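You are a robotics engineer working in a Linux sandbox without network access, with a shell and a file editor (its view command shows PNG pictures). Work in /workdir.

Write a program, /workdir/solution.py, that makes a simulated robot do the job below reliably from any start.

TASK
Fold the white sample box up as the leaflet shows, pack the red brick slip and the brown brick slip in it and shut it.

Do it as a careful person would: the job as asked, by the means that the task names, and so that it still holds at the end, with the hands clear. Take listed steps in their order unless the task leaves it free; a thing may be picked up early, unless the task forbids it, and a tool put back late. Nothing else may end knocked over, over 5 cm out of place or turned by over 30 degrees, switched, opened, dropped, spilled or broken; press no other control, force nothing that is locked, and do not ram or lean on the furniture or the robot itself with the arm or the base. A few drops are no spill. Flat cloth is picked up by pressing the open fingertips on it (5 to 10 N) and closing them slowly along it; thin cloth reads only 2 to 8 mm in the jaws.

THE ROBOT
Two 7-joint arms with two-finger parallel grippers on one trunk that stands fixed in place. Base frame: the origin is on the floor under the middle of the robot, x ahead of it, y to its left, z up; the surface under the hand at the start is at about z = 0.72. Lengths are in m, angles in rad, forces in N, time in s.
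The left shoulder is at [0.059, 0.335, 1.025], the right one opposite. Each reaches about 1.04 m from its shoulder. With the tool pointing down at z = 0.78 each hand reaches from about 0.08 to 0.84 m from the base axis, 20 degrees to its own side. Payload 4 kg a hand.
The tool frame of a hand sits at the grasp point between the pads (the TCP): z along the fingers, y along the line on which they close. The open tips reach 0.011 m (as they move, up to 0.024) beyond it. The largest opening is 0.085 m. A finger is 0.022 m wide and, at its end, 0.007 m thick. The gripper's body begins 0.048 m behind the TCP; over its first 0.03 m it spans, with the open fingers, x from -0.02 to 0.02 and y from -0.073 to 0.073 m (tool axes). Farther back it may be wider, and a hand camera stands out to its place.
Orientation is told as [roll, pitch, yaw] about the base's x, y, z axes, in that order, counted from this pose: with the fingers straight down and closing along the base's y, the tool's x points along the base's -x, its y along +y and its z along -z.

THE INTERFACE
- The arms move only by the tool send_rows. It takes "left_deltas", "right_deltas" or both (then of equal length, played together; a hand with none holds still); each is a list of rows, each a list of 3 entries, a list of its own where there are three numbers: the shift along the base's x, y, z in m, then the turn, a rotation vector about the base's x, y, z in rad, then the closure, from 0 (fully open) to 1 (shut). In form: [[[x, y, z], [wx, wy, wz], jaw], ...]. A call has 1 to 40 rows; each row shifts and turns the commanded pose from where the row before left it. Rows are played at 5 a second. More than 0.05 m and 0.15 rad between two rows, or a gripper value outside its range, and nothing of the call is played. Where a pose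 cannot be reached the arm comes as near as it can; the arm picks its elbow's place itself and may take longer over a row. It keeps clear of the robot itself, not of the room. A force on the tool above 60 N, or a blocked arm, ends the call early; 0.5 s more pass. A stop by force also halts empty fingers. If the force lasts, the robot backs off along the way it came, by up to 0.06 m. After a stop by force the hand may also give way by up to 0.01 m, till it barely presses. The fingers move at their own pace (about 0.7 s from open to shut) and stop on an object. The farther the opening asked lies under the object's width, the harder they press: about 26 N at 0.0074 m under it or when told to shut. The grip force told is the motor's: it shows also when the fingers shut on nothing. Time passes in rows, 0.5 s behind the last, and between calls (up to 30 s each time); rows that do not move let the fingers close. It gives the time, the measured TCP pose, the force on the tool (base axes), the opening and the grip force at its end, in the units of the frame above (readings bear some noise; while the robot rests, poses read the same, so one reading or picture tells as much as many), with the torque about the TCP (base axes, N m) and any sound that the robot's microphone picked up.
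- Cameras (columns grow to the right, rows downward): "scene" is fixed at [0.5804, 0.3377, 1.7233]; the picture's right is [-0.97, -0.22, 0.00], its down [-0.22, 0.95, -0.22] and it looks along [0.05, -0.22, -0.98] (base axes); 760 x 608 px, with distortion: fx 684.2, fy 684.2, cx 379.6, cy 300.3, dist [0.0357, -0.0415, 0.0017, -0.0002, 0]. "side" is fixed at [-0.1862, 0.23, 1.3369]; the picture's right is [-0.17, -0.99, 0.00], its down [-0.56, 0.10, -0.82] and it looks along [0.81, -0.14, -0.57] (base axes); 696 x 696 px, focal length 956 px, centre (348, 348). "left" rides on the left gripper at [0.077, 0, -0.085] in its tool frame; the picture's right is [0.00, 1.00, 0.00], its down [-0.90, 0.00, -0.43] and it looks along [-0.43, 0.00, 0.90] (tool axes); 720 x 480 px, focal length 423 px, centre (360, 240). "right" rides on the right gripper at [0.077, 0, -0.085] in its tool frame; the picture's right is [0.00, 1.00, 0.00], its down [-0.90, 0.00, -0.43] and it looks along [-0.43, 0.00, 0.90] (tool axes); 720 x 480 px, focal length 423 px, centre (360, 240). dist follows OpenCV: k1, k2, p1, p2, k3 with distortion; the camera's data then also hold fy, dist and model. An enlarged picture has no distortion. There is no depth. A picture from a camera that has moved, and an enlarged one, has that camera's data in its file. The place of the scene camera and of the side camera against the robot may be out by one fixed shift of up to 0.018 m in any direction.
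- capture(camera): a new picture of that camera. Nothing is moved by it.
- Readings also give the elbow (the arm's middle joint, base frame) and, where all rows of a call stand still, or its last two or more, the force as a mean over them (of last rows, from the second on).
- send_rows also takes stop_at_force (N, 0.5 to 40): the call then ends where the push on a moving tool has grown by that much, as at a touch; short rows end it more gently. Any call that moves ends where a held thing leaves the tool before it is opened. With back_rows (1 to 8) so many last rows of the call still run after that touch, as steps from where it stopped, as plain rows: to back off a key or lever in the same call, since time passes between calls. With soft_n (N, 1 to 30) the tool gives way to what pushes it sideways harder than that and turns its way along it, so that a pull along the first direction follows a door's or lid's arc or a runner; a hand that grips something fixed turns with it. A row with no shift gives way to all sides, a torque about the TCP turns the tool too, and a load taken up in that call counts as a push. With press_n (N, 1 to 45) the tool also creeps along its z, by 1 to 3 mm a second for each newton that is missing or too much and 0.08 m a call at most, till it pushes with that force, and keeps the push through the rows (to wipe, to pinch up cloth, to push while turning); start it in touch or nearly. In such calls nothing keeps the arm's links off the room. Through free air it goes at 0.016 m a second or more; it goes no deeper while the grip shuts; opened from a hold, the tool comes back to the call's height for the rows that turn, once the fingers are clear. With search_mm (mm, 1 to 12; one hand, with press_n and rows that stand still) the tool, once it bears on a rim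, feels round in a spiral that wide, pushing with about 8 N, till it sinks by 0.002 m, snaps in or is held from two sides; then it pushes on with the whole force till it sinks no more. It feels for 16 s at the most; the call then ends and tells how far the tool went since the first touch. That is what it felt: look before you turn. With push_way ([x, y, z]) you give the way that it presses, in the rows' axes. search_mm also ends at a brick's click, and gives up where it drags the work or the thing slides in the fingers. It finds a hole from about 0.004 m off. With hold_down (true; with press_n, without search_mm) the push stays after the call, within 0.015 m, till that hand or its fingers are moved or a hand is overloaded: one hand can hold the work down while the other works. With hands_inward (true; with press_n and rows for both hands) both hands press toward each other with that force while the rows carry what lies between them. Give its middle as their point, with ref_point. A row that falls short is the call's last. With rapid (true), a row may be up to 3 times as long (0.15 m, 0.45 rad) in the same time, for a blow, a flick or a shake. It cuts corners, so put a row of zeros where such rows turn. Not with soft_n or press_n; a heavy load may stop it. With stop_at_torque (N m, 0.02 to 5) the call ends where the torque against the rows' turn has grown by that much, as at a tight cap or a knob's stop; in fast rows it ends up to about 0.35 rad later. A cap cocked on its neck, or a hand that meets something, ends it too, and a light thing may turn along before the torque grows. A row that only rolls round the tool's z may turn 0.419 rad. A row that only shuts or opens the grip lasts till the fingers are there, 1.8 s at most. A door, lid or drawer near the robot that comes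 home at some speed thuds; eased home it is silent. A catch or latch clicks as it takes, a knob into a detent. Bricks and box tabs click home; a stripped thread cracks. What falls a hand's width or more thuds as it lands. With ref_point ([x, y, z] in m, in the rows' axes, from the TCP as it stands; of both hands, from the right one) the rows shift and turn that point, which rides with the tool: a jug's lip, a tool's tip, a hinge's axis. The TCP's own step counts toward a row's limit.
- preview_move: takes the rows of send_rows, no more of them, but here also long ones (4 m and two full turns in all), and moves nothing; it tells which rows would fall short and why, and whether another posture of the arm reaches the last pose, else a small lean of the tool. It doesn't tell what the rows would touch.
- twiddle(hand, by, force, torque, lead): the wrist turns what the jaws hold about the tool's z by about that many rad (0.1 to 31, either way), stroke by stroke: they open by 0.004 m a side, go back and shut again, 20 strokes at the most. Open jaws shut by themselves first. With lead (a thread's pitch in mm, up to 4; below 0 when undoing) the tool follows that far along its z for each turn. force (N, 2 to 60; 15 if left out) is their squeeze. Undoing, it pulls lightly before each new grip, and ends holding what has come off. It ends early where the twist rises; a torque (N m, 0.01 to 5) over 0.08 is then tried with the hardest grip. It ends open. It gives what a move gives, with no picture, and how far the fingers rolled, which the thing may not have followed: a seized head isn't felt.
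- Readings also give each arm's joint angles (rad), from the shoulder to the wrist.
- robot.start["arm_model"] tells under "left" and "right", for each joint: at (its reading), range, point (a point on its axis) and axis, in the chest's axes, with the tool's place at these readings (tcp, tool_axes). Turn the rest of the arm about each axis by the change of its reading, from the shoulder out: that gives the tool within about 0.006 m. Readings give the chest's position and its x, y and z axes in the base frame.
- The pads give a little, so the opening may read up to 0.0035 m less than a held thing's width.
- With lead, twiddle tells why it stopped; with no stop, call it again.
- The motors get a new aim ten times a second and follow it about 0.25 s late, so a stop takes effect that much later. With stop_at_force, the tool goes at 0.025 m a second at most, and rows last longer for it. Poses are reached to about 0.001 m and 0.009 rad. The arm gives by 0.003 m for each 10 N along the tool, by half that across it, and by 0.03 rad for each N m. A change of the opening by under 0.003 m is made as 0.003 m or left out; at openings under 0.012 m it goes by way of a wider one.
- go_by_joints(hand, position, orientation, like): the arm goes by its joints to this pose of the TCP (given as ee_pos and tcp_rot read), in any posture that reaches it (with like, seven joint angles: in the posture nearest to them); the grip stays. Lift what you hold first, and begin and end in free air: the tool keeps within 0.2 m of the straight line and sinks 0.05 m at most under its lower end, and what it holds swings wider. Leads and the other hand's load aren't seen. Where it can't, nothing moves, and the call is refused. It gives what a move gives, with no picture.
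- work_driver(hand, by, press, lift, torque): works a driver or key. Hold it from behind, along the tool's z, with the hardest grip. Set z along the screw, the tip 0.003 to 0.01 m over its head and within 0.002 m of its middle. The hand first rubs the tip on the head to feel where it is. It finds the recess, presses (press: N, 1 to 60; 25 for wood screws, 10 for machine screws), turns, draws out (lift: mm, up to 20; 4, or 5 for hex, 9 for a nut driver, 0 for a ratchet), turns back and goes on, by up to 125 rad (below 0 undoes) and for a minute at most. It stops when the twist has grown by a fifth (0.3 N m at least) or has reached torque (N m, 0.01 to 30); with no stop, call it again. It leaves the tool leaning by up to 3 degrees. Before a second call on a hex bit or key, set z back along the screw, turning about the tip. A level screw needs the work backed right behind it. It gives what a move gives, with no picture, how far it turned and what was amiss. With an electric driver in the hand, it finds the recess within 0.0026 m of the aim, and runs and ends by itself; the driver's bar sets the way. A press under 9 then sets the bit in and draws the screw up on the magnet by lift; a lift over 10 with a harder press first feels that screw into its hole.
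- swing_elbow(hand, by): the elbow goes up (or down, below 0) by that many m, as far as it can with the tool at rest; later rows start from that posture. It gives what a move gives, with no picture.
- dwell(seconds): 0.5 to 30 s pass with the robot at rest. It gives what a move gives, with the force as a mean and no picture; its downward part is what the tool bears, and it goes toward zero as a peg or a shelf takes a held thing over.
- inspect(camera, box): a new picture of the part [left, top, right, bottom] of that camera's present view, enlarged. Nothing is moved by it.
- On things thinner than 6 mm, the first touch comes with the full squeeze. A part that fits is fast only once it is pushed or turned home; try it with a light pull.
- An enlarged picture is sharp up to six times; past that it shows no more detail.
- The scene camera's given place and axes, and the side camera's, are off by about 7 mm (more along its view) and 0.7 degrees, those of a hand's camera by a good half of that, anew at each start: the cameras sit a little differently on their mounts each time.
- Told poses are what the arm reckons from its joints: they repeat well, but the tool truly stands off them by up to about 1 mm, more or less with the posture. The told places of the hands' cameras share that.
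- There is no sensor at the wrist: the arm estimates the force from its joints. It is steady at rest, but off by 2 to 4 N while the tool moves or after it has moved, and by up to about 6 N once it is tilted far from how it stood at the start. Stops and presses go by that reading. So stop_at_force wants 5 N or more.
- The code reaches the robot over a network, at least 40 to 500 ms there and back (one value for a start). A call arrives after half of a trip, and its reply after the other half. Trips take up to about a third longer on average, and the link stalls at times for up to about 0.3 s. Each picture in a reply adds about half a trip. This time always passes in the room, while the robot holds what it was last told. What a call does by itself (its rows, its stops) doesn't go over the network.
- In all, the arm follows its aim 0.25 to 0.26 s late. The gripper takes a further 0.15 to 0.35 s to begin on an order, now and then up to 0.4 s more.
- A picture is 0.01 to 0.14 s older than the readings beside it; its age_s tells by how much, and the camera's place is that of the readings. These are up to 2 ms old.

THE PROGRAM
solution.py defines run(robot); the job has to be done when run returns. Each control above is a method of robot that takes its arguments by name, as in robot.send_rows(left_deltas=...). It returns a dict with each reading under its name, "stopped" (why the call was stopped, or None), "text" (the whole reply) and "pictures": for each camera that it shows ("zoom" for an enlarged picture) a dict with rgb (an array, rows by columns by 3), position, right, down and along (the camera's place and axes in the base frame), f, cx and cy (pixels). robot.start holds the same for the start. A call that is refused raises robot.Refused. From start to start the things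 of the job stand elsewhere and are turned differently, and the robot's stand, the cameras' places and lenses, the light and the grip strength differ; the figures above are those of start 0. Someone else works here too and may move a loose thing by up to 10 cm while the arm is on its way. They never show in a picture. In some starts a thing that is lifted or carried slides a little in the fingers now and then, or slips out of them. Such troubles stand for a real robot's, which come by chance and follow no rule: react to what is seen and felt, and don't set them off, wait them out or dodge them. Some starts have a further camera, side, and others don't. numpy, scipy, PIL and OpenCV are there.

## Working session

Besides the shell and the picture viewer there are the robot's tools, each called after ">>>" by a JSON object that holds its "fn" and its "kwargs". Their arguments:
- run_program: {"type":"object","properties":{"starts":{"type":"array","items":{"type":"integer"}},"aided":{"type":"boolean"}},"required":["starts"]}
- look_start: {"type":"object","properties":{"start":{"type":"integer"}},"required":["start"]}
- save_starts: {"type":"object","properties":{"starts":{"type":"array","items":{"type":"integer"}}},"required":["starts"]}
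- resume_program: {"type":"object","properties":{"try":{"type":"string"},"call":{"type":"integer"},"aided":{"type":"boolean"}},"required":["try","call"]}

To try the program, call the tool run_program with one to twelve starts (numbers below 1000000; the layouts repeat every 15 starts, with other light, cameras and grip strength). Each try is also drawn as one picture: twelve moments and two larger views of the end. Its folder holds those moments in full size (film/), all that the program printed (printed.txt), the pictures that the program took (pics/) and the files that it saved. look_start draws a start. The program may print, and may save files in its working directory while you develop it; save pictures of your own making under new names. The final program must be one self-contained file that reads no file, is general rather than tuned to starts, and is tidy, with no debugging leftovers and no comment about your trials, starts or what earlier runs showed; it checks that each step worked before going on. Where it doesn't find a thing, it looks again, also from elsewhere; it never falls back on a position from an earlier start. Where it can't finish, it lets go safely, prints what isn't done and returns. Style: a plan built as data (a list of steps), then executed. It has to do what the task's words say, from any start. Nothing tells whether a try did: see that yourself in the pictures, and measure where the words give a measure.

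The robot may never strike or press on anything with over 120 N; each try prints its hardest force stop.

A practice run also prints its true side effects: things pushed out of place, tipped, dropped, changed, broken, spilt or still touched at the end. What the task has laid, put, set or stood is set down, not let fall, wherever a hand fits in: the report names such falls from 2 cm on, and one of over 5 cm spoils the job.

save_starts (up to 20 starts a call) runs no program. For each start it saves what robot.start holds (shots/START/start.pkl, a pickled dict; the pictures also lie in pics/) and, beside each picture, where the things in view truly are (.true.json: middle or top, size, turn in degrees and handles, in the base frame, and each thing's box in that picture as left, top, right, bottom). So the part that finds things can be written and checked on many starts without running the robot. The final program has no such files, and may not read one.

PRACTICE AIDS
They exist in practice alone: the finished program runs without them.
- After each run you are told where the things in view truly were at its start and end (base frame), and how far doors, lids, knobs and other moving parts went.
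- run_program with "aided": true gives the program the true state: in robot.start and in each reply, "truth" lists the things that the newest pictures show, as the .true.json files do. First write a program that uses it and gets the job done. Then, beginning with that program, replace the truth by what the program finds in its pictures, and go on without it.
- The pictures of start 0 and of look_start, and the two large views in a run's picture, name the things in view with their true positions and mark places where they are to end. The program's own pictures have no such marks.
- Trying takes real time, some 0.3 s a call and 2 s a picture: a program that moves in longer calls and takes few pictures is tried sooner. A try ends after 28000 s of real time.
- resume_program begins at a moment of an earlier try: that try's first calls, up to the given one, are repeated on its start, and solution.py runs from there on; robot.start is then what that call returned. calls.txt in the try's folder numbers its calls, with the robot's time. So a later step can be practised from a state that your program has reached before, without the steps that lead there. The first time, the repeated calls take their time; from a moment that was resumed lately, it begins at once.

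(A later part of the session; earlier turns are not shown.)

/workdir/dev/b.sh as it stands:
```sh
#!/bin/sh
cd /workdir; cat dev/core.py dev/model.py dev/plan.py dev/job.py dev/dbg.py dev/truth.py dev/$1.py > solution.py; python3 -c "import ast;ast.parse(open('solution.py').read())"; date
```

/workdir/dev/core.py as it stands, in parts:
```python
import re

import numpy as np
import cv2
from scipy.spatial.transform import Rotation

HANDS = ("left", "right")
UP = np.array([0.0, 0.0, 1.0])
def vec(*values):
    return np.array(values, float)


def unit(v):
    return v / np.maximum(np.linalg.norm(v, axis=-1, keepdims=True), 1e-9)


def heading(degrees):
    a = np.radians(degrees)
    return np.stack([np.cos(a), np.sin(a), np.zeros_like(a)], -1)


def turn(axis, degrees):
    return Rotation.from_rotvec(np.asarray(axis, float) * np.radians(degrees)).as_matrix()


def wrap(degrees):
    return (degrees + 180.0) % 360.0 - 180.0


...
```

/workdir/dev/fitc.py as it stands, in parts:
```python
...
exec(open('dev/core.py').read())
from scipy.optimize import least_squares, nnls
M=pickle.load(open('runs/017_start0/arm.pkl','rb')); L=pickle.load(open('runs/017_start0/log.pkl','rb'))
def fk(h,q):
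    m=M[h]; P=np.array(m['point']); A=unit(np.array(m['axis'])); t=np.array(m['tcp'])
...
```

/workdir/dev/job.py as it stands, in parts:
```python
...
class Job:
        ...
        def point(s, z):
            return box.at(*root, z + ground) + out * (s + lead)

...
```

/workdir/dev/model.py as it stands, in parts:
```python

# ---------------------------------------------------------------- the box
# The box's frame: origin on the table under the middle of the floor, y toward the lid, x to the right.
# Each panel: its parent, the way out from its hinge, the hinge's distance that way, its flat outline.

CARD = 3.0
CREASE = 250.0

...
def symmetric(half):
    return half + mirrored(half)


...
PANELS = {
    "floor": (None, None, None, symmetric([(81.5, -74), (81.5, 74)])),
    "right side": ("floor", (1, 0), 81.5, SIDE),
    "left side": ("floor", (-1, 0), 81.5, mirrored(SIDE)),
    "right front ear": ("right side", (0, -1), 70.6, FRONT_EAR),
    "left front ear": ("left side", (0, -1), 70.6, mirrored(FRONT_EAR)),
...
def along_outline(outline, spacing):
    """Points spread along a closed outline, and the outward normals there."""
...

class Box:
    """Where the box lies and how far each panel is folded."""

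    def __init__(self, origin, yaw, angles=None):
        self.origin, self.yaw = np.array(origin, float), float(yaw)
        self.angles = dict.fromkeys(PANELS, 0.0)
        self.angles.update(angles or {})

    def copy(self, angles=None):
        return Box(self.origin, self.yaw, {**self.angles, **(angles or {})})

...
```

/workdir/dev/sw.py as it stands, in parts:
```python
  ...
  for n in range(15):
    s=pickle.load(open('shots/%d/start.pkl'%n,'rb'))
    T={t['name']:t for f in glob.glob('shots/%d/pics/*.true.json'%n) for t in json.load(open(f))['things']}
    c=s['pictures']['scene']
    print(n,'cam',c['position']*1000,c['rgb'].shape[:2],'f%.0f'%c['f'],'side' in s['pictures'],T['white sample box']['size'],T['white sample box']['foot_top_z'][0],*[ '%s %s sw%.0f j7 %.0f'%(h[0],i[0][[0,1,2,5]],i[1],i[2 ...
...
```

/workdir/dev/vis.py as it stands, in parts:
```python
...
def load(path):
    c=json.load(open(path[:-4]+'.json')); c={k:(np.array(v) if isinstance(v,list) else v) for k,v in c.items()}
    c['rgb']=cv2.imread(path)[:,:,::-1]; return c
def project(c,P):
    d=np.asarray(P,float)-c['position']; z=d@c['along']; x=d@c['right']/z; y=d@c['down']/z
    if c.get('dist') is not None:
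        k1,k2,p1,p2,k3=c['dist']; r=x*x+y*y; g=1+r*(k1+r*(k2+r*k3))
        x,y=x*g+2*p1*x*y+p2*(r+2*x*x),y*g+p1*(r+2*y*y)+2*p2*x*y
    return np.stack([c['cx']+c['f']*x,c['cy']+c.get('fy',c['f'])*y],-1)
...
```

View /workdir/v/a.png

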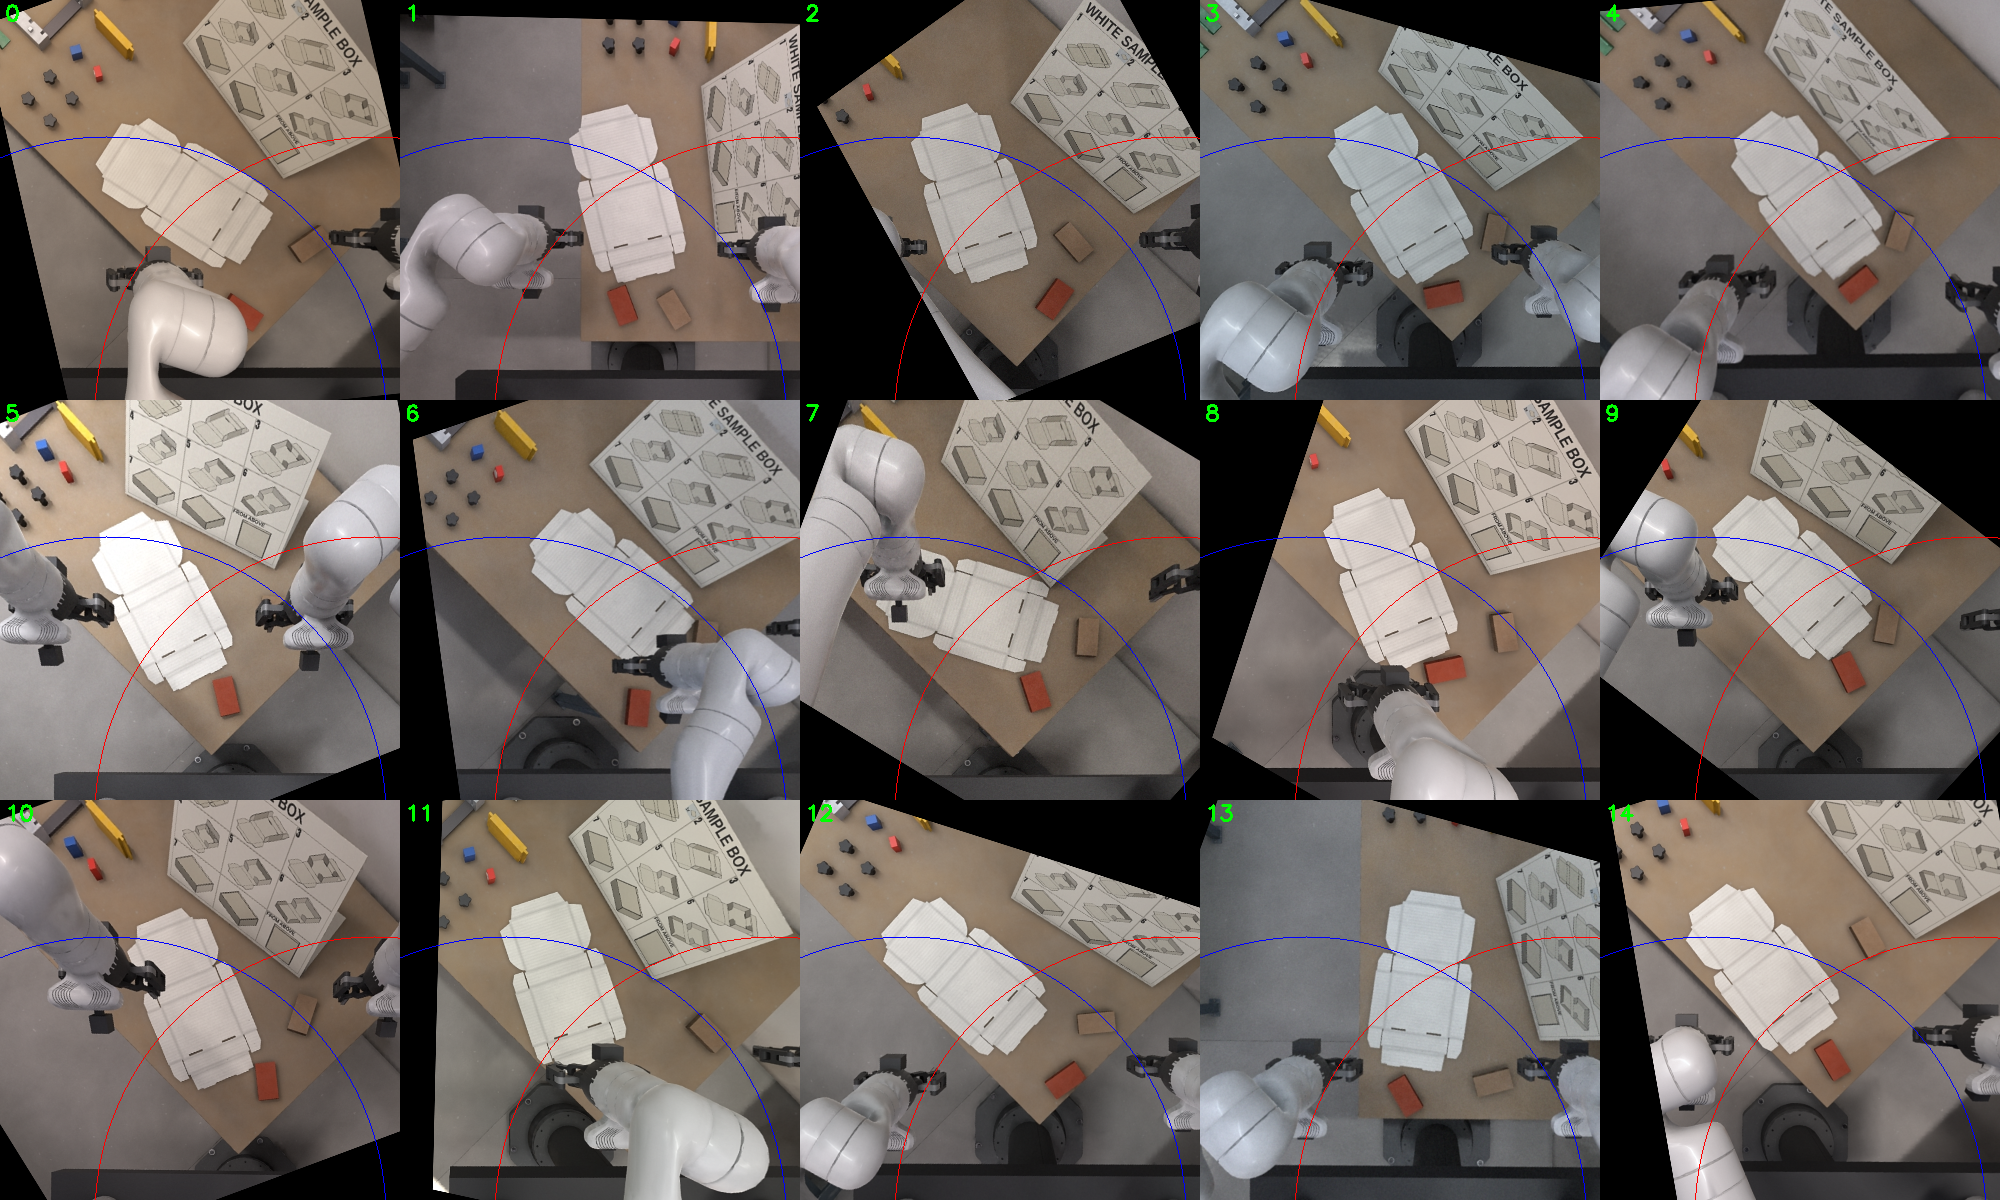

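```bash
cd /workdir; python3 - <<'E'
import cv2,numpy as np,glob
rows=[]
for n in (1,13):
    r=[]
    for c in ('scene','side','right','left'):
        i=cv2.imread(glob.glob('shots/%d/pics/*%s.png'%(n,c))[0]); r.append(cv2.resize(i,(int(i.shape[1]*360/i.shape[0]),360),interpolation=cv2.INTER_AREA))
    rows.append(np.hstack(r))
cv2.imwrite('v/a.png',np.vstack(rows))
E
ls runs/054_start0/pics | head -4; cat runs/054_start0/pics/$(ls runs/054_start0/pics | grep zoom.json | head -1); echo; cat shots/0/pics/*side.json | head -c 600
```

```text
200_zoom.json
200_zoom.png
201_scene.json
201_scene.png
{"position": [-0.1862, 0.23, 1.3369], "right": [-0.1704, -0.9854, 0.0], "down": [-0.563, 0.0973, -0.8207], "along": [0.8087, -0.1398, -0.5714], "f": 2218.2, "cx": 269.1, "cy": 299.3, "age_s": 0.097}
{"position": [-0.1862, 0.23, 1.3369], "right": [-0.1704, -0.9854, 0.0], "down": [-0.563, 0.0973, -0.8207], "along": [0.8087, -0.1398, -0.5714], "f": 956.1, "cx": 348.0, "cy": 348.0, "age_s": 0.066}
```

View /workdir/v/a.png

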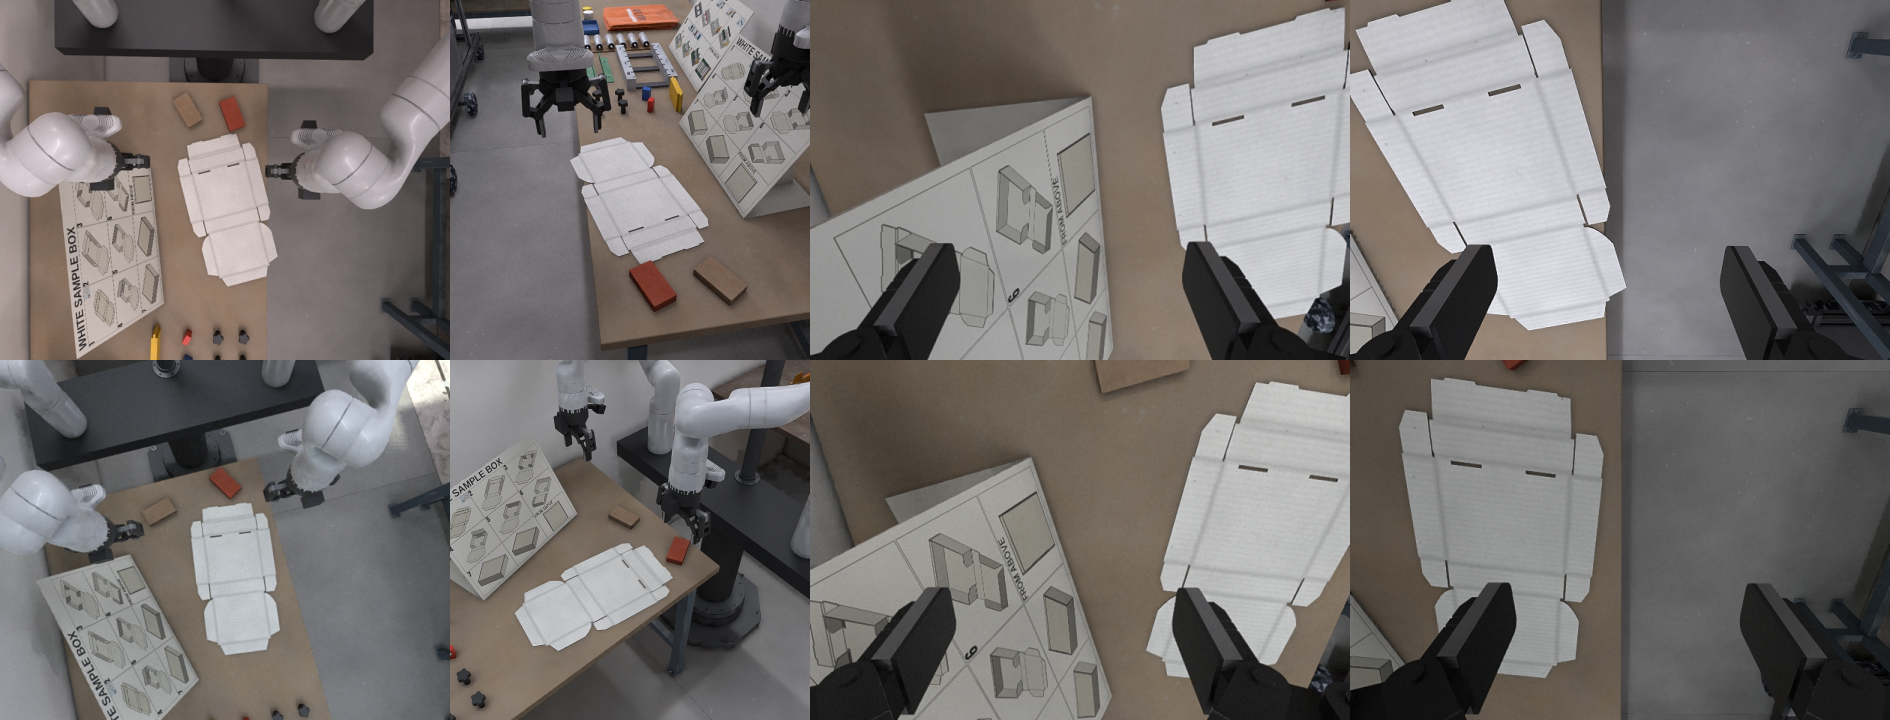

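```bash
cd /workdir; cat > /tmp/c.py <<'E'
import sys; sys.path.insert(0,'dev'); from vis import *
ims=[]
for n in range(15):
    T={t['name']:t for f in glob.glob('shots/%d/pics/*.true.json'%n) for t in json.load(open(f))['things']}
    c=load(glob.glob('shots/%d/pics/*scene.png'%n)[0]); s=0.4
    X,Y=np.meshgrid(np.arange(1000,100,-1/s),np.arange(500,-400,-1/s),indexing='ij')
    uv=project(c,np.stack([X,Y,0*X+720],-1)/1000).astype(np.float32)-.5
    im=cv2.remap(np.ascontiguousarray(c['rgb']),uv[...,0],uv[...,1],cv2.INTER_LINEAR).astype(np.float32)
    b=T['white sample box']; a=np.radians(b['yaw']); dx=X-1000*b['centre'][0]; dy=Y-1000*b['centre'][1]
    lx=dx*np.cos(a)+dy*np.sin(a); ly=-dx*np.sin(a)+dy*np.cos(a)
    card=np.median(im[(abs(lx)<60)&(abs(ly-60)<150)],0); tab=np.median(im[((abs(lx-135)<15)&(abs(ly-200)<60))|((abs(lx)<80)&(abs(ly-320)<20))|((abs(lx)<80)&(abs(ly+200)<20))],0)
    g=np.log(cv2.GaussianBlur(im,(0,0),1)+4); ch=g[...,0]-g[...,2]; c0=np.log(card[0]/card[2]); c1=np.log((tab[0]+4)/(tab[2]+4))
    br=(ch-c0)/(c1-c0); lum=g[...,1]-np.log(tab[1]+4)
    print(n,card.round(),tab.round(),round(c1-c0,2))
    o=np.stack([np.clip(lum*160+128,0,255),np.clip(br*128,0,255),np.clip(br*128,0,255)],-1).astype(np.uint8)
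    ims.append(np.vstack([cv2.applyColorMap(o[...,1],cv2.COLORMAP_TURBO)]))
cv2.imwrite('v/a.png',np.vstack([np.hstack(ims[i:i+5]) for i in(0,5,10)]))
E
python3 /tmp/c.py
```

```text
0 [209. 193. 176.] [151. 123.  95.] 0.28
1 [211. 198. 196.] [146. 120. 104.] 0.25
2 [181. 176. 171.] [119. 102.  86.] 0.26
3 [167. 174. 176.] [112. 101.  88.] 0.28
4 [184. 179. 177.] [123. 101.  85.] 0.32
5 [248. 244. 241.] [175. 153. 130.] 0.26
6 [183. 181. 181.] [127. 116. 100.] 0.22
7 [196. 190. 182.] [122. 107.  93.] 0.19
8 [216. 206. 199.] [151. 120. 101.] 0.31
9 [198. 194. 189.] [131. 108.  90.] 0.32
10 [196. 185. 179.] [124. 101.  84.] 0.28
11 [207. 204. 193.] [137. 121. 100.] 0.23
12 [208. 205. 201.] [151. 132. 111.] 0.26
13 [189. 195. 198.] [120. 108.  96.] 0.26
14 [215. 208. 201.] [160. 137. 113.] 0.27
```

View /workdir/v/a.png

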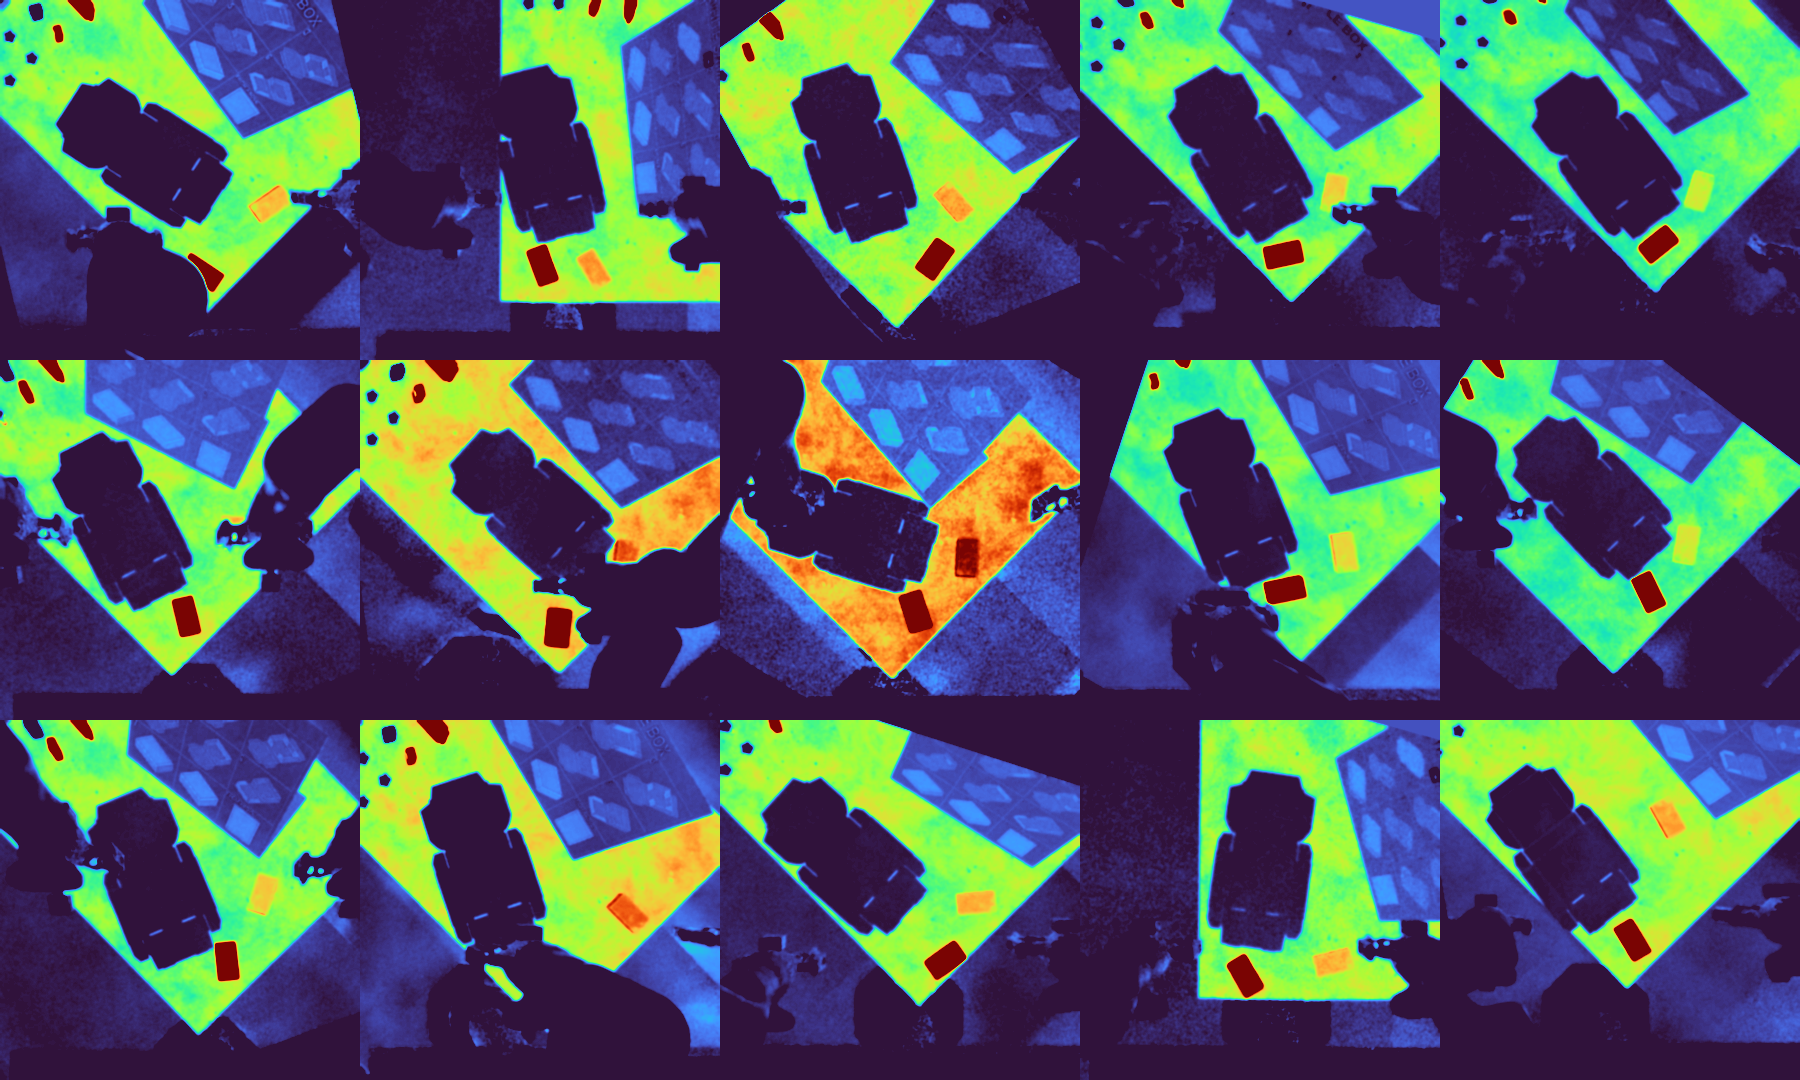

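```bash
cd /workdir; cp dev/model.py dev/model_054.bak; python3 - <<'E'
s=open('dev/model.py').read()
a=s.index('class Box:')
s=s[:a]+'''class Thing:
    """Something made of slabs, each a rotation, a shift, a flat outline and a thickness."""

    def __init__(self, origin, yaw):
        self.origin, self.yaw = np.array(origin, float), float(yaw)

    def moved(self, x, y, yaw=0.0):
        thing = copy.deepcopy(self)
        thing.origin, thing.yaw = self.origin + (x, y, 0), self.yaw + yaw
        return thing

    def way(self, x, y, z=0.0):
        return turn(UP, self.yaw) @ vec(x, y, z)

    def at(self, x, y, z=0.0):
        return self.origin + self.way(x, y, z)

    def local(self, points):
        return (points - self.origin) @ turn(UP, self.yaw)

    def solids(self):
        """The corners of each slab."""
        return [np.array([(x, y, z) for x, y in outline for z in (-thickness / 2, thickness / 2)]) @ rotation.T + shift
                for rotation, shift, outline, thickness in self.slabs()]

    def edges(self):
        """Points along the upper edges of all slabs."""
        return np.vstack([along_outline(outline, 14)[0] @ rotation[:, :2].T + shift + UP * thickness / 2
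                          for rotation, shift, outline, thickness in self.slabs()])

    def standing(self):
        points = self.edges()
        return points[points[:, 2] > TABLE + 9.5]


class Slip(Thing):
    LENGTH, WIDTH, HEIGHT = 92.0, 50.0, 20.0

    def slabs(self):
        outline = symmetric([(self.LENGTH / 2, -self.WIDTH / 2), (self.LENGTH / 2, self.WIDTH / 2)])
        return [(turn(UP, self.yaw), self.origin + UP * self.HEIGHT / 2, outline, self.HEIGHT)]


class Leaflet(Thing):
    """Its origin is the middle of its foot; it faces along its -y and leans back."""
    WIDTH, SLOPE, LEAN = 420.0, 293.0, 25.0

    def slabs(self):
        rotation = turn(UP, self.yaw) @ turn((1, 0, 0), 90 - self.LEAN)
        return [(rotation, self.origin, symmetric([(self.WIDTH / 2, 0), (self.WIDTH / 2, self.SLOPE)]), 1.0)]

    def distance(self, points):
        """From its face and from all that is behind it."""
        x, up, ahead = np.moveaxis((points - self.origin) @ self.slabs()[0][0], -1, 0)
        return np.linalg.norm(np.maximum([abs(x) - self.WIDTH / 2, up - self.SLOPE, ahead], 0), axis=0)


class Box(Thing):
    """Where the box lies and how far each panel is folded."""

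    def __init__(self, origin, yaw, angles=None):
        super().__init__(origin, yaw)
        self.angles = {**dict.fromkeys(PANELS, 0.0), **(angles or {})}

    def folded(self, angles):
        return Box(self.origin, self.yaw, {**self.angles, **angles})

    def frames(self):
        """For each panel the rotation and shift that take its flat points (z = 0 in mid-card) into the room."""
        frames = {"floor": (turn(UP, self.yaw), self.origin + UP * CARD / 2)}
        for name, (parent, out, distance, _) in PANELS.items():
            if parent:
                rotation, shift = frames[parent]
                hinge, fold = vec(*out, 0) * distance, turn((out[1], -out[0], 0), self.angles[name])
                frames[name] = rotation @ fold, shift + rotation @ (hinge - fold @ hinge)
        return frames

    def on(self, name, points, height=0.0):
        rotation, shift = self.frames()[name]
        return np.asarray(points, float) @ rotation[:, :2].T + rotation[:, 2] * height + shift

    def slabs(self):
        return [(*frame, PANELS[name][3], CARD) for name, frame in self.frames().items()]
'''
s=s.replace('CARD = 3.0\n','TABLE = 720.0\nCARD = 3.0\n').replace('# ---------------------------------------------------------------- the box\n','# ---------------------------------------------------------------- the things\n')
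open('dev/model.py','w').write(s)
s=open('dev/core.py').read()
s=s.replace('import re\n','import copy\nimport re\n').replace('from scipy.spatial.transform import Rotation\n','from scipy.optimize import least_squares\nfrom scipy.spatial.transform import Rotation\n')
s=s.replace('''    return Rotation.from_rotvec(np.asarray(axis, float) * np.radians(degrees)).as_matrix()''','''    return cv2.Rodrigues(np.asarray(axis, float) * np.radians(degrees))[0]''')
open('dev/core.py','w').write(s)
E
cat > dev/see.py <<'E'


# ---------------------------------------------------------------- seeing

class Camera:
    """How far a camera is out on its mount (degrees and mm, in its axes), and how it shows card and table."""

    def __init__(self, doubt):
        self.error, self.doubt, self.hues = np.zeros(6), np.repeat(doubt, 3), None


class View:
    def __init__(self, camera, picture, balls=()):
        self.camera = camera
        self.mount = np.array([picture[key] for key in ("right", "down", "along")]), 1000 * vec(*picture["position"])
        self.focal, self.centre = vec(picture["f"], picture.get("fy", picture["f"])), vec(picture["cx"], picture["cy"]) - 0.5
        self.dist = np.zeros(5) if picture.get("dist") is None else picture["dist"]
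        light = np.log(cv2.GaussianBlur(np.float32(picture["rgb"][..., :3]), (0, 0), 0.8) + 4)
        self.hue, self.light = light[..., 0] - light[..., 2], light.mean(-1)
        hidden = np.uint8(self.light < np.percentile(self.light, 90) - 1.45)
        for *centre, radius in balls:
            depth = (centre - self.eye) @ self.mount[0][2]
            if depth > 1.2 * radius:
                size = self.focal[0] * radius * np.linalg.norm(centre - self.eye) / depth ** 2
                cv2.circle(hidden, np.int32(np.clip(self.project(vec(*centre)), -9999, 9999)).tolist(), int(size), 1, -1)
        self.hue[cv2.dilate(hidden, np.ones((5, 5))) > 0] = np.nan

    @property
    def eye(self):
        return self.mount[1] + self.camera.error[3:] @ self.mount[0]

    @property
    def tan(self):
        """For each pixel: 0 on card, 1 on the table, more on the slips, not a number where the robot is."""
        card, table = self.camera.hues
        return (self.hue - np.float32(card)) / np.float32(table - card)

    def project(self, points):
        seen = (points - self.eye) @ (turn(self.camera.error[:3], 1) @ self.mount[0]).T
        x, y = np.moveaxis(np.clip(seen[..., :2] / np.maximum(seen[..., 2:], 1), -50, 50), -1, 0)
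        k1, k2, p1, p2, k3 = self.dist
        r = np.minimum(x * x + y * y, 1)
        gain = 1 + r * (k1 + r * (k2 + r * k3))
        bent = [x * gain + 2 * p1 * x * y + p2 * (r + 2 * x * x), y * gain + 2 * p2 * x * y + p1 * (r + 2 * y * y)]
        return self.centre + self.focal * np.stack(bent, -1)

    def shadow(self, points):
        """Where points seem to lie on the table."""
        return self.eye + (points - self.eye) * (TABLE - self.eye[2]) / (points[..., 2:] - self.eye[2])


def sample(image, pixels):
    return cv2.remap(image, np.float32(pixels), None, cv2.INTER_LINEAR, borderValue=np.nan)


class Grid:
    """Square cells on the table around a point."""

    def __init__(self, centre, reach, cell):
        self.cell, self.half = cell, int(reach / cell)
        self.corner = centre[:2] - self.half * cell
        x, y = np.meshgrid(*(self.corner[:, None] + cell * np.arange(2 * self.half + 1)))
        self.points = np.stack([x, y, np.full_like(x, TABLE)], -1)

    def index(self, points):
        return (points[..., :2] - self.corner) / self.cell

    def filled(self, solids):
        mask = np.zeros(self.points.shape[:2], np.uint8)
        for corners in solids:
            cv2.fillConvexPoly(mask, cv2.convexHull(np.int32(16 * self.index(corners))), 1, shift=4)
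        return mask


def search(view, feature, thing, reach, yaws, cell, band=4):
    """Slides and turns a thing's silhouette to where a feature drops most from inside to outside of it."""
    size = max(np.linalg.norm(view.shadow(corners) - thing.origin, axis=1).max() for corners in thing.solids())
    stencil, field = Grid(thing.origin, 1.15 * size + 3 * band * cell, cell), Grid(thing.origin, reach + 1.15 * size, cell)
    plan = feature(field.points)
    known, plan = np.float32(np.isfinite(plan)), np.float32(np.nan_to_num(plan))
    inner = slice(field.half - int(reach / cell), field.half + int(reach / cell) + 1)
    best = (-np.inf, thing)
    for yaw in yaws:
        mask = np.float32(stencil.filled([view.shadow(corners) for corners in thing.moved(0, 0, yaw).solids()]))
        rim, score = mask - cv2.GaussianBlur(mask, (0, 0), band), 0
        for side in (1, -1):
            kernel = np.maximum(side * rim, 0) / np.maximum(side * rim, 0).sum()
            total, weight = (cv2.filter2D(image, -1, kernel, borderType=cv2.BORDER_CONSTANT)[inner, inner] for image in (plan, known))
            score = score + side * (total + 0.5 * (1 - weight))
        place = field.points[inner, inner].reshape(-1, 3)[score.argmax()]
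        best = max(best, (score.max(), thing.moved(*(place - thing.origin)[:2], yaw)), key=lambda found: found[0])
    return best


def hits(eye, points, slabs):
    """How far along each sight line (1: at its point) the nearest slab lies."""
    nearest = np.full(len(points), np.inf)
    for rotation, shift, outline, thickness in slabs:
        start, way = (eye - shift) @ rotation, (points - eye) @ rotation
        corners = cv2.convexHull(np.float32(outline))[:, 0]
        normals = np.pad((np.roll(corners, -1, 0) - corners)[:, ::-1] * (1, -1), ((0, 0), (0, 1)))
        limits = np.r_[(normals[:, :2] * corners).sum(1), thickness / 2, thickness / 2]
        normals = np.vstack([normals, UP, -UP])
        speed = way @ normals.T + 1e-9
        steps = (limits - normals @ start) / speed
        enter, leave = np.where(speed < 0, steps, 0).max(1), np.where(speed > 0, steps, np.inf).min(1)
        nearest = np.where(enter < leave, np.minimum(enter, nearest), nearest)
    return nearest


def silhouette(view, thing, spacing=7):
    """Points of a thing's outline against the table, and a step along the outline and one outward from each."""
    slabs, parts = thing.slabs(), []
    for rotation, shift, outline, thickness in slabs:
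        points, out = (part @ rotation[:, :2].T for part in along_outline(outline, spacing))
        sight = view.eye - points - shift
        face = np.sign(sight @ rotation[:, 2]) * -np.sign((sight * out).sum(1))
        up = face[:, None] * rotation[:, 2]
        along = np.cross(rotation[:, 2], out)
        away = unit(np.cross(along, sight))
        parts.append((points + shift + up * thickness / 2, along, away * np.sign((away * (out + up)).sum(1, keepdims=True))))
    points, along, away = map(np.vstack, zip(*parts))
    free = np.all([np.isinf(hits(view.eye, points + step * away, slabs)) for step in (0.5, 4)], 0)
    return points[free], along[free], away[free]


def match(view, feature, thing, reach):
    """Points of a thing's outline, the pixels where a feature drops near them, their normals, and which were seen."""
    points, along, away = silhouette(view, thing)
    pixels = view.project(points)
    tangent, normal = view.project(points + along) - pixels, view.project(points + away) - pixels
    span = max(int(reach * np.median(np.linalg.norm(normal, axis=1))), 2)
    across = unit(tangent[:, ::-1] * (1, -1))
    normal = across * np.sign((across * normal).sum(1, keepdims=True))
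    steps = np.arange(-span - 3, span + 4)
    lines = pixels[:, None] + normal[:, None] * steps[:, None]
    profile = np.mean([sample(feature, lines + side * tangent[:, None]) for side in np.linspace(-2.5, 2.5, 5)], 0)
    drop = np.nan_to_num(profile[:, :-4] + profile[:, 1:-3] - profile[:, 3:-1] - profile[:, 4:]) / 2
    peak = 1 + (drop[:, 1:-1] * (1 - 0.3 * abs(steps[3:-3]) / span)).argmax(1)
    before, top, after = (drop[np.arange(len(drop)), peak + i] for i in (-1, 0, 1))
    offset = steps[peak + 2] + np.clip((after - before) / np.maximum(2 * (2 * top - before - after), 1e-6), -1, 1)
    seen = np.isfinite(profile[:, span:span + 7]).all(1)
    found = seen & (top > 0.4)
    return points[found], (pixels + normal * offset[:, None])[found], normal[found], seen.sum()


def fit(views, feature, thing, reaches, cameras=()):
    """Shifts and turns a thing, and corrects the cameras, till its outline lies on the edges that the views show.

    Gives the thing, and the share of its outline in view that lies on an edge.
    """
    features = [feature(view) for view in views]
    for reach in reaches:
        matches = [match(view, image, thing, reach) for view, image in zip(views, features)]

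        def misfit(values):
            for camera, error in zip(cameras, values[3:].reshape(-1, 6)):
                camera.error = error.copy()
            rotation, misses = turn(UP, values[2]), []
            for view, (points, pixels, normals, _) in zip(views, matches):
                points = (points - thing.origin) @ rotation.T + thing.origin + (*values[:2], 0)
                size = np.linalg.norm(points - view.eye, axis=1) / view.focal[0]
                misses.append(((view.project(points) - pixels) * normals).sum(1) * size)
            return np.concatenate(misses + [values[:3] / 50] + [camera.error / camera.doubt / 2 for camera in cameras])

        start = np.concatenate([np.zeros(3)] + [camera.error for camera in cameras])
        values = least_squares(misfit, start, loss="cauchy", f_scale=max(reach / 5, 0.6), max_nfev=12).x
        misses = misfit(values)[:sum(len(points) for points, *_ in matches)]
        thing = thing.moved(*values[:3])
    return thing, (abs(misses) < 2).sum() / max(sum(seen for *_, seen in matches), 12)


def cardness(view):
    return np.clip(1 - view.tan, 0, 1)


def on_table(view, image):
    return lambda points: sample(image, view.project(points))


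def guess_hues(view):
    """Of the two most common hues before the robot, card has the cooler and the table the warmer."""
    hues = on_table(view, view.hue)(Grid(vec(550, 50), 350, 5).points)
    hues = hues[np.isfinite(hues)]
    pair = np.percentile(hues, (10, 85))
    for _ in range(8):
        pair = [np.median(hues[hues < np.mean(pair)]), np.median(hues[hues >= np.mean(pair)])]
    view.camera.hues = pair


def learn_hues(view, box):
    """Takes the hue of card from within the box's outline, and that of the table from around it."""
    points, _, away = silhouette(view, box)
    card, table = (sample(view.hue, view.project(points + step * away)[None]) for step in (-14, 14))
    card = np.nanmedian(card)
    view.camera.hues = card, np.median(table[table > (card + np.nanpercentile(table, 70)) / 2])


def find_box(view, box, reach, yaws):
    score, box = search(view, on_table(view, cardness(view)), box, reach, yaws, 5)
    return search(view, on_table(view, cardness(view)), box, 12, np.arange(-4, 5), 2.5)


class Table:
    """What a view from above tells of the table around the flat box."""

    def __init__(self, view, box):
        self.grid = grid = Grid(vec(600, 50), 600, 3)
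        tan = on_table(view, view.tan)(grid.points)
        wood = cv2.morphologyEx(np.uint8(tan > 0.62), cv2.MORPH_OPEN, np.ones((3, 3)))
        card = cv2.dilate(grid.filled(box.solids()), np.ones((5, 5)))
        _, parts = cv2.connectedComponents(wood | card)
        wood &= parts == np.median(parts[card > 0])
        top = cv2.fillConvexPoly(0 * wood, cv2.convexHull(cv2.findNonZero(wood)), 1)
        self.inside = cv2.distanceTransform(top, cv2.DIST_L2, 5) * grid.cell
        self.other = top & ~wood & ~card & np.isfinite(tan)
        self.plan = np.where((self.inside > 6) & (card == 0), np.clip(1 - tan, 0, 1), np.nan).astype(np.float32)
        self.leaflet = self.find_leaflet(view, box)

    def read(self, image, points, beyond=0.0):
        cells = np.float32(self.grid.index(points)).reshape(len(points), -1, 2)
        return cv2.remap(image, cells, None, cv2.INTER_LINEAR, borderValue=beyond).reshape(points.shape[:-1])

    def find_leaflet(self, view, box):
        _, parts, sizes, _ = cv2.connectedComponentsWithStats(cv2.erode(self.other, np.ones((9, 9))))
        if len(sizes) < 2 or sizes[1:, 4].max() * self.grid.cell ** 2 < 8000:
            return None
        paper = self.grid.points[parts == 1 + sizes[1:, 4].argmax()]
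        nearest = paper[np.argsort(np.linalg.norm(paper - box.origin, axis=1))[:len(paper) // 3]].mean(0)
        away = nearest - box.origin
        leaflet = Leaflet(nearest, np.degrees(np.arctan2(away[1], away[0])) - 90)
        for reach, yaws, cell in ((200, range(-64, 65, 8), 10), (60, range(-12, 13, 3), 6), (24, range(-3, 4), 4)):
            self.score, leaflet = search(view, lambda points: self.read(self.plan, points, np.nan), leaflet, reach, yaws, cell, 3)
        return leaflet
E
cat > dev/t1.py <<'E'
import sys,pickle,json,glob,time
exec(''.join(open('dev/%s.py'%n).read() for n in('core','model','plan','see')))
ims=[]
for n in range(15):
    s=pickle.load(open('shots/%d/start.pkl'%n,'rb'))
    T={t['name']:t for f in glob.glob('shots/%d/pics/*.true.json'%n) for t in json.load(open(f))['things']}
    t0=time.time(); cam=Camera((0.7,14)); v=View(cam,s['pictures']['scene']); guess_hues(v)
    sc,box=find_box(v,Box(vec(550,50,TABLE),0),350,range(-180,180,6)); t1=time.time(); learn_hues(v,box)
    tab=Table(v,box); b=T['white sample box']; tb=Box(vec(*b['centre'][:2],0.72)*1000,b['yaw'])
    l=T.get('leaflet'); e=None
    if l:
        c=1000*vec(*l['centre'][:2],.72); y=l['yaw']
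        if heading(y+90)@(c-tb.origin)<0: y+=180
        tl=Leaflet(c-96.5*heading(y+90),y); est=tb.at(*box.local(tab.leaflet.origin)); e=tl.local(est)[:2].round(),round(wrap(tab.leaflet.yaw-box.yaw-y+tb.yaw))
    print(n,'%.2f'%sc,(box.origin-tb.origin)[:2].round(),round(wrap(box.yaw-tb.yaw)),np.round(cam.hues,2),'leaf %.2f'%tab.score,e,'left',tab.read(tab.inside,np.array([box.at(0,0)])).round(),'t %.1f %.1f'%(t1-t0,time.time()-t1))
    im=np.ascontiguousarray(s['pictures']['scene']['rgb'][...,::-1])
    for th in(box,tab.leaflet):
        for p in v.project(th.edges()): cv2.circle(im,np.int32(p).tolist(),2,(0,0,255),-1)
    ims.append(cv2.resize(im,(380,304),interpolation=cv2.INTER_AREA))
cv2.imwrite('v/a.png',np.vstack([np.hstack(ims[i:i+5]) for i in(0,5,10)]))
E
python3 dev/t1.py
```

```text
0 0.75 [ 2. -6.] 0 [0.16 0.43] leaf 0.35 (array([2., 5.]), 1) left [195.] t 1.2 0.5
1 0.29 [97. 36.] -177 [0.07 0.32] leaf 0.31 (array([  67., -442.]), 176) left [94.] t 1.2 0.4
2 0.58 [-31.  -6.] 2 [0.06 0.31] leaf 0.27 (array([11., -4.]), 0) left [208.] t 1.4 0.6
3 0.68 [0. 2.] 0 [-0.05  0.19] leaf 0.31 (array([ 1., -0.]), 0) left [153.] t 1.5 0.5
4 0.53 [18. -4.] 0 [0.03 0.28] leaf 0.41 None left [146.] t 1.5 0.5
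5 0.65 [-2. -4.] 0 [0.03 0.27] leaf 0.29 None left [165.] t 1.5 0.7
6 0.57 [ 4. -2.] 0 [0.01 0.28] leaf 0.38 (array([1., 0.]), 1) left [252.] t 1.5 0.6
7 0.59 [-6. -2.] 1 [0.07 0.34] leaf 0.29 None left [214.] t 1.5 0.7
8 0.70 [ -0. -10.] 0 [0.08 0.34] leaf 0.33 None left [143.] t 1.6 0.6
9 0.71 [ 5. -6.] 0 [0.05 0.3 ] leaf 0.31 None left [269.] t 1.5 0.6
10 0.63 [ 2. -3.] 0 [0.09 0.34] leaf 0.32 None left [169.] t 1.5 0.8
11 0.52 [-4. 16.] 0 [0.06 0.32] leaf 0.35 None left [148.] t 1.6 0.5
12 0.65 [ 6. -2.] 0 [0.03 0.29] leaf 0.26 (array([-4., -0.]), -1) left [132.] t 1.3 0.4
13 0.70 [3. 2.] -1 [-0.05  0.2 ] leaf 0.24 (array([-0.,  0.]), 0) left [153.] t 1.3 0.4
14 0.58 [12. -8.] 0 [0.07 0.33] leaf 0.28 None left [124.] t 1.3 0.5
```

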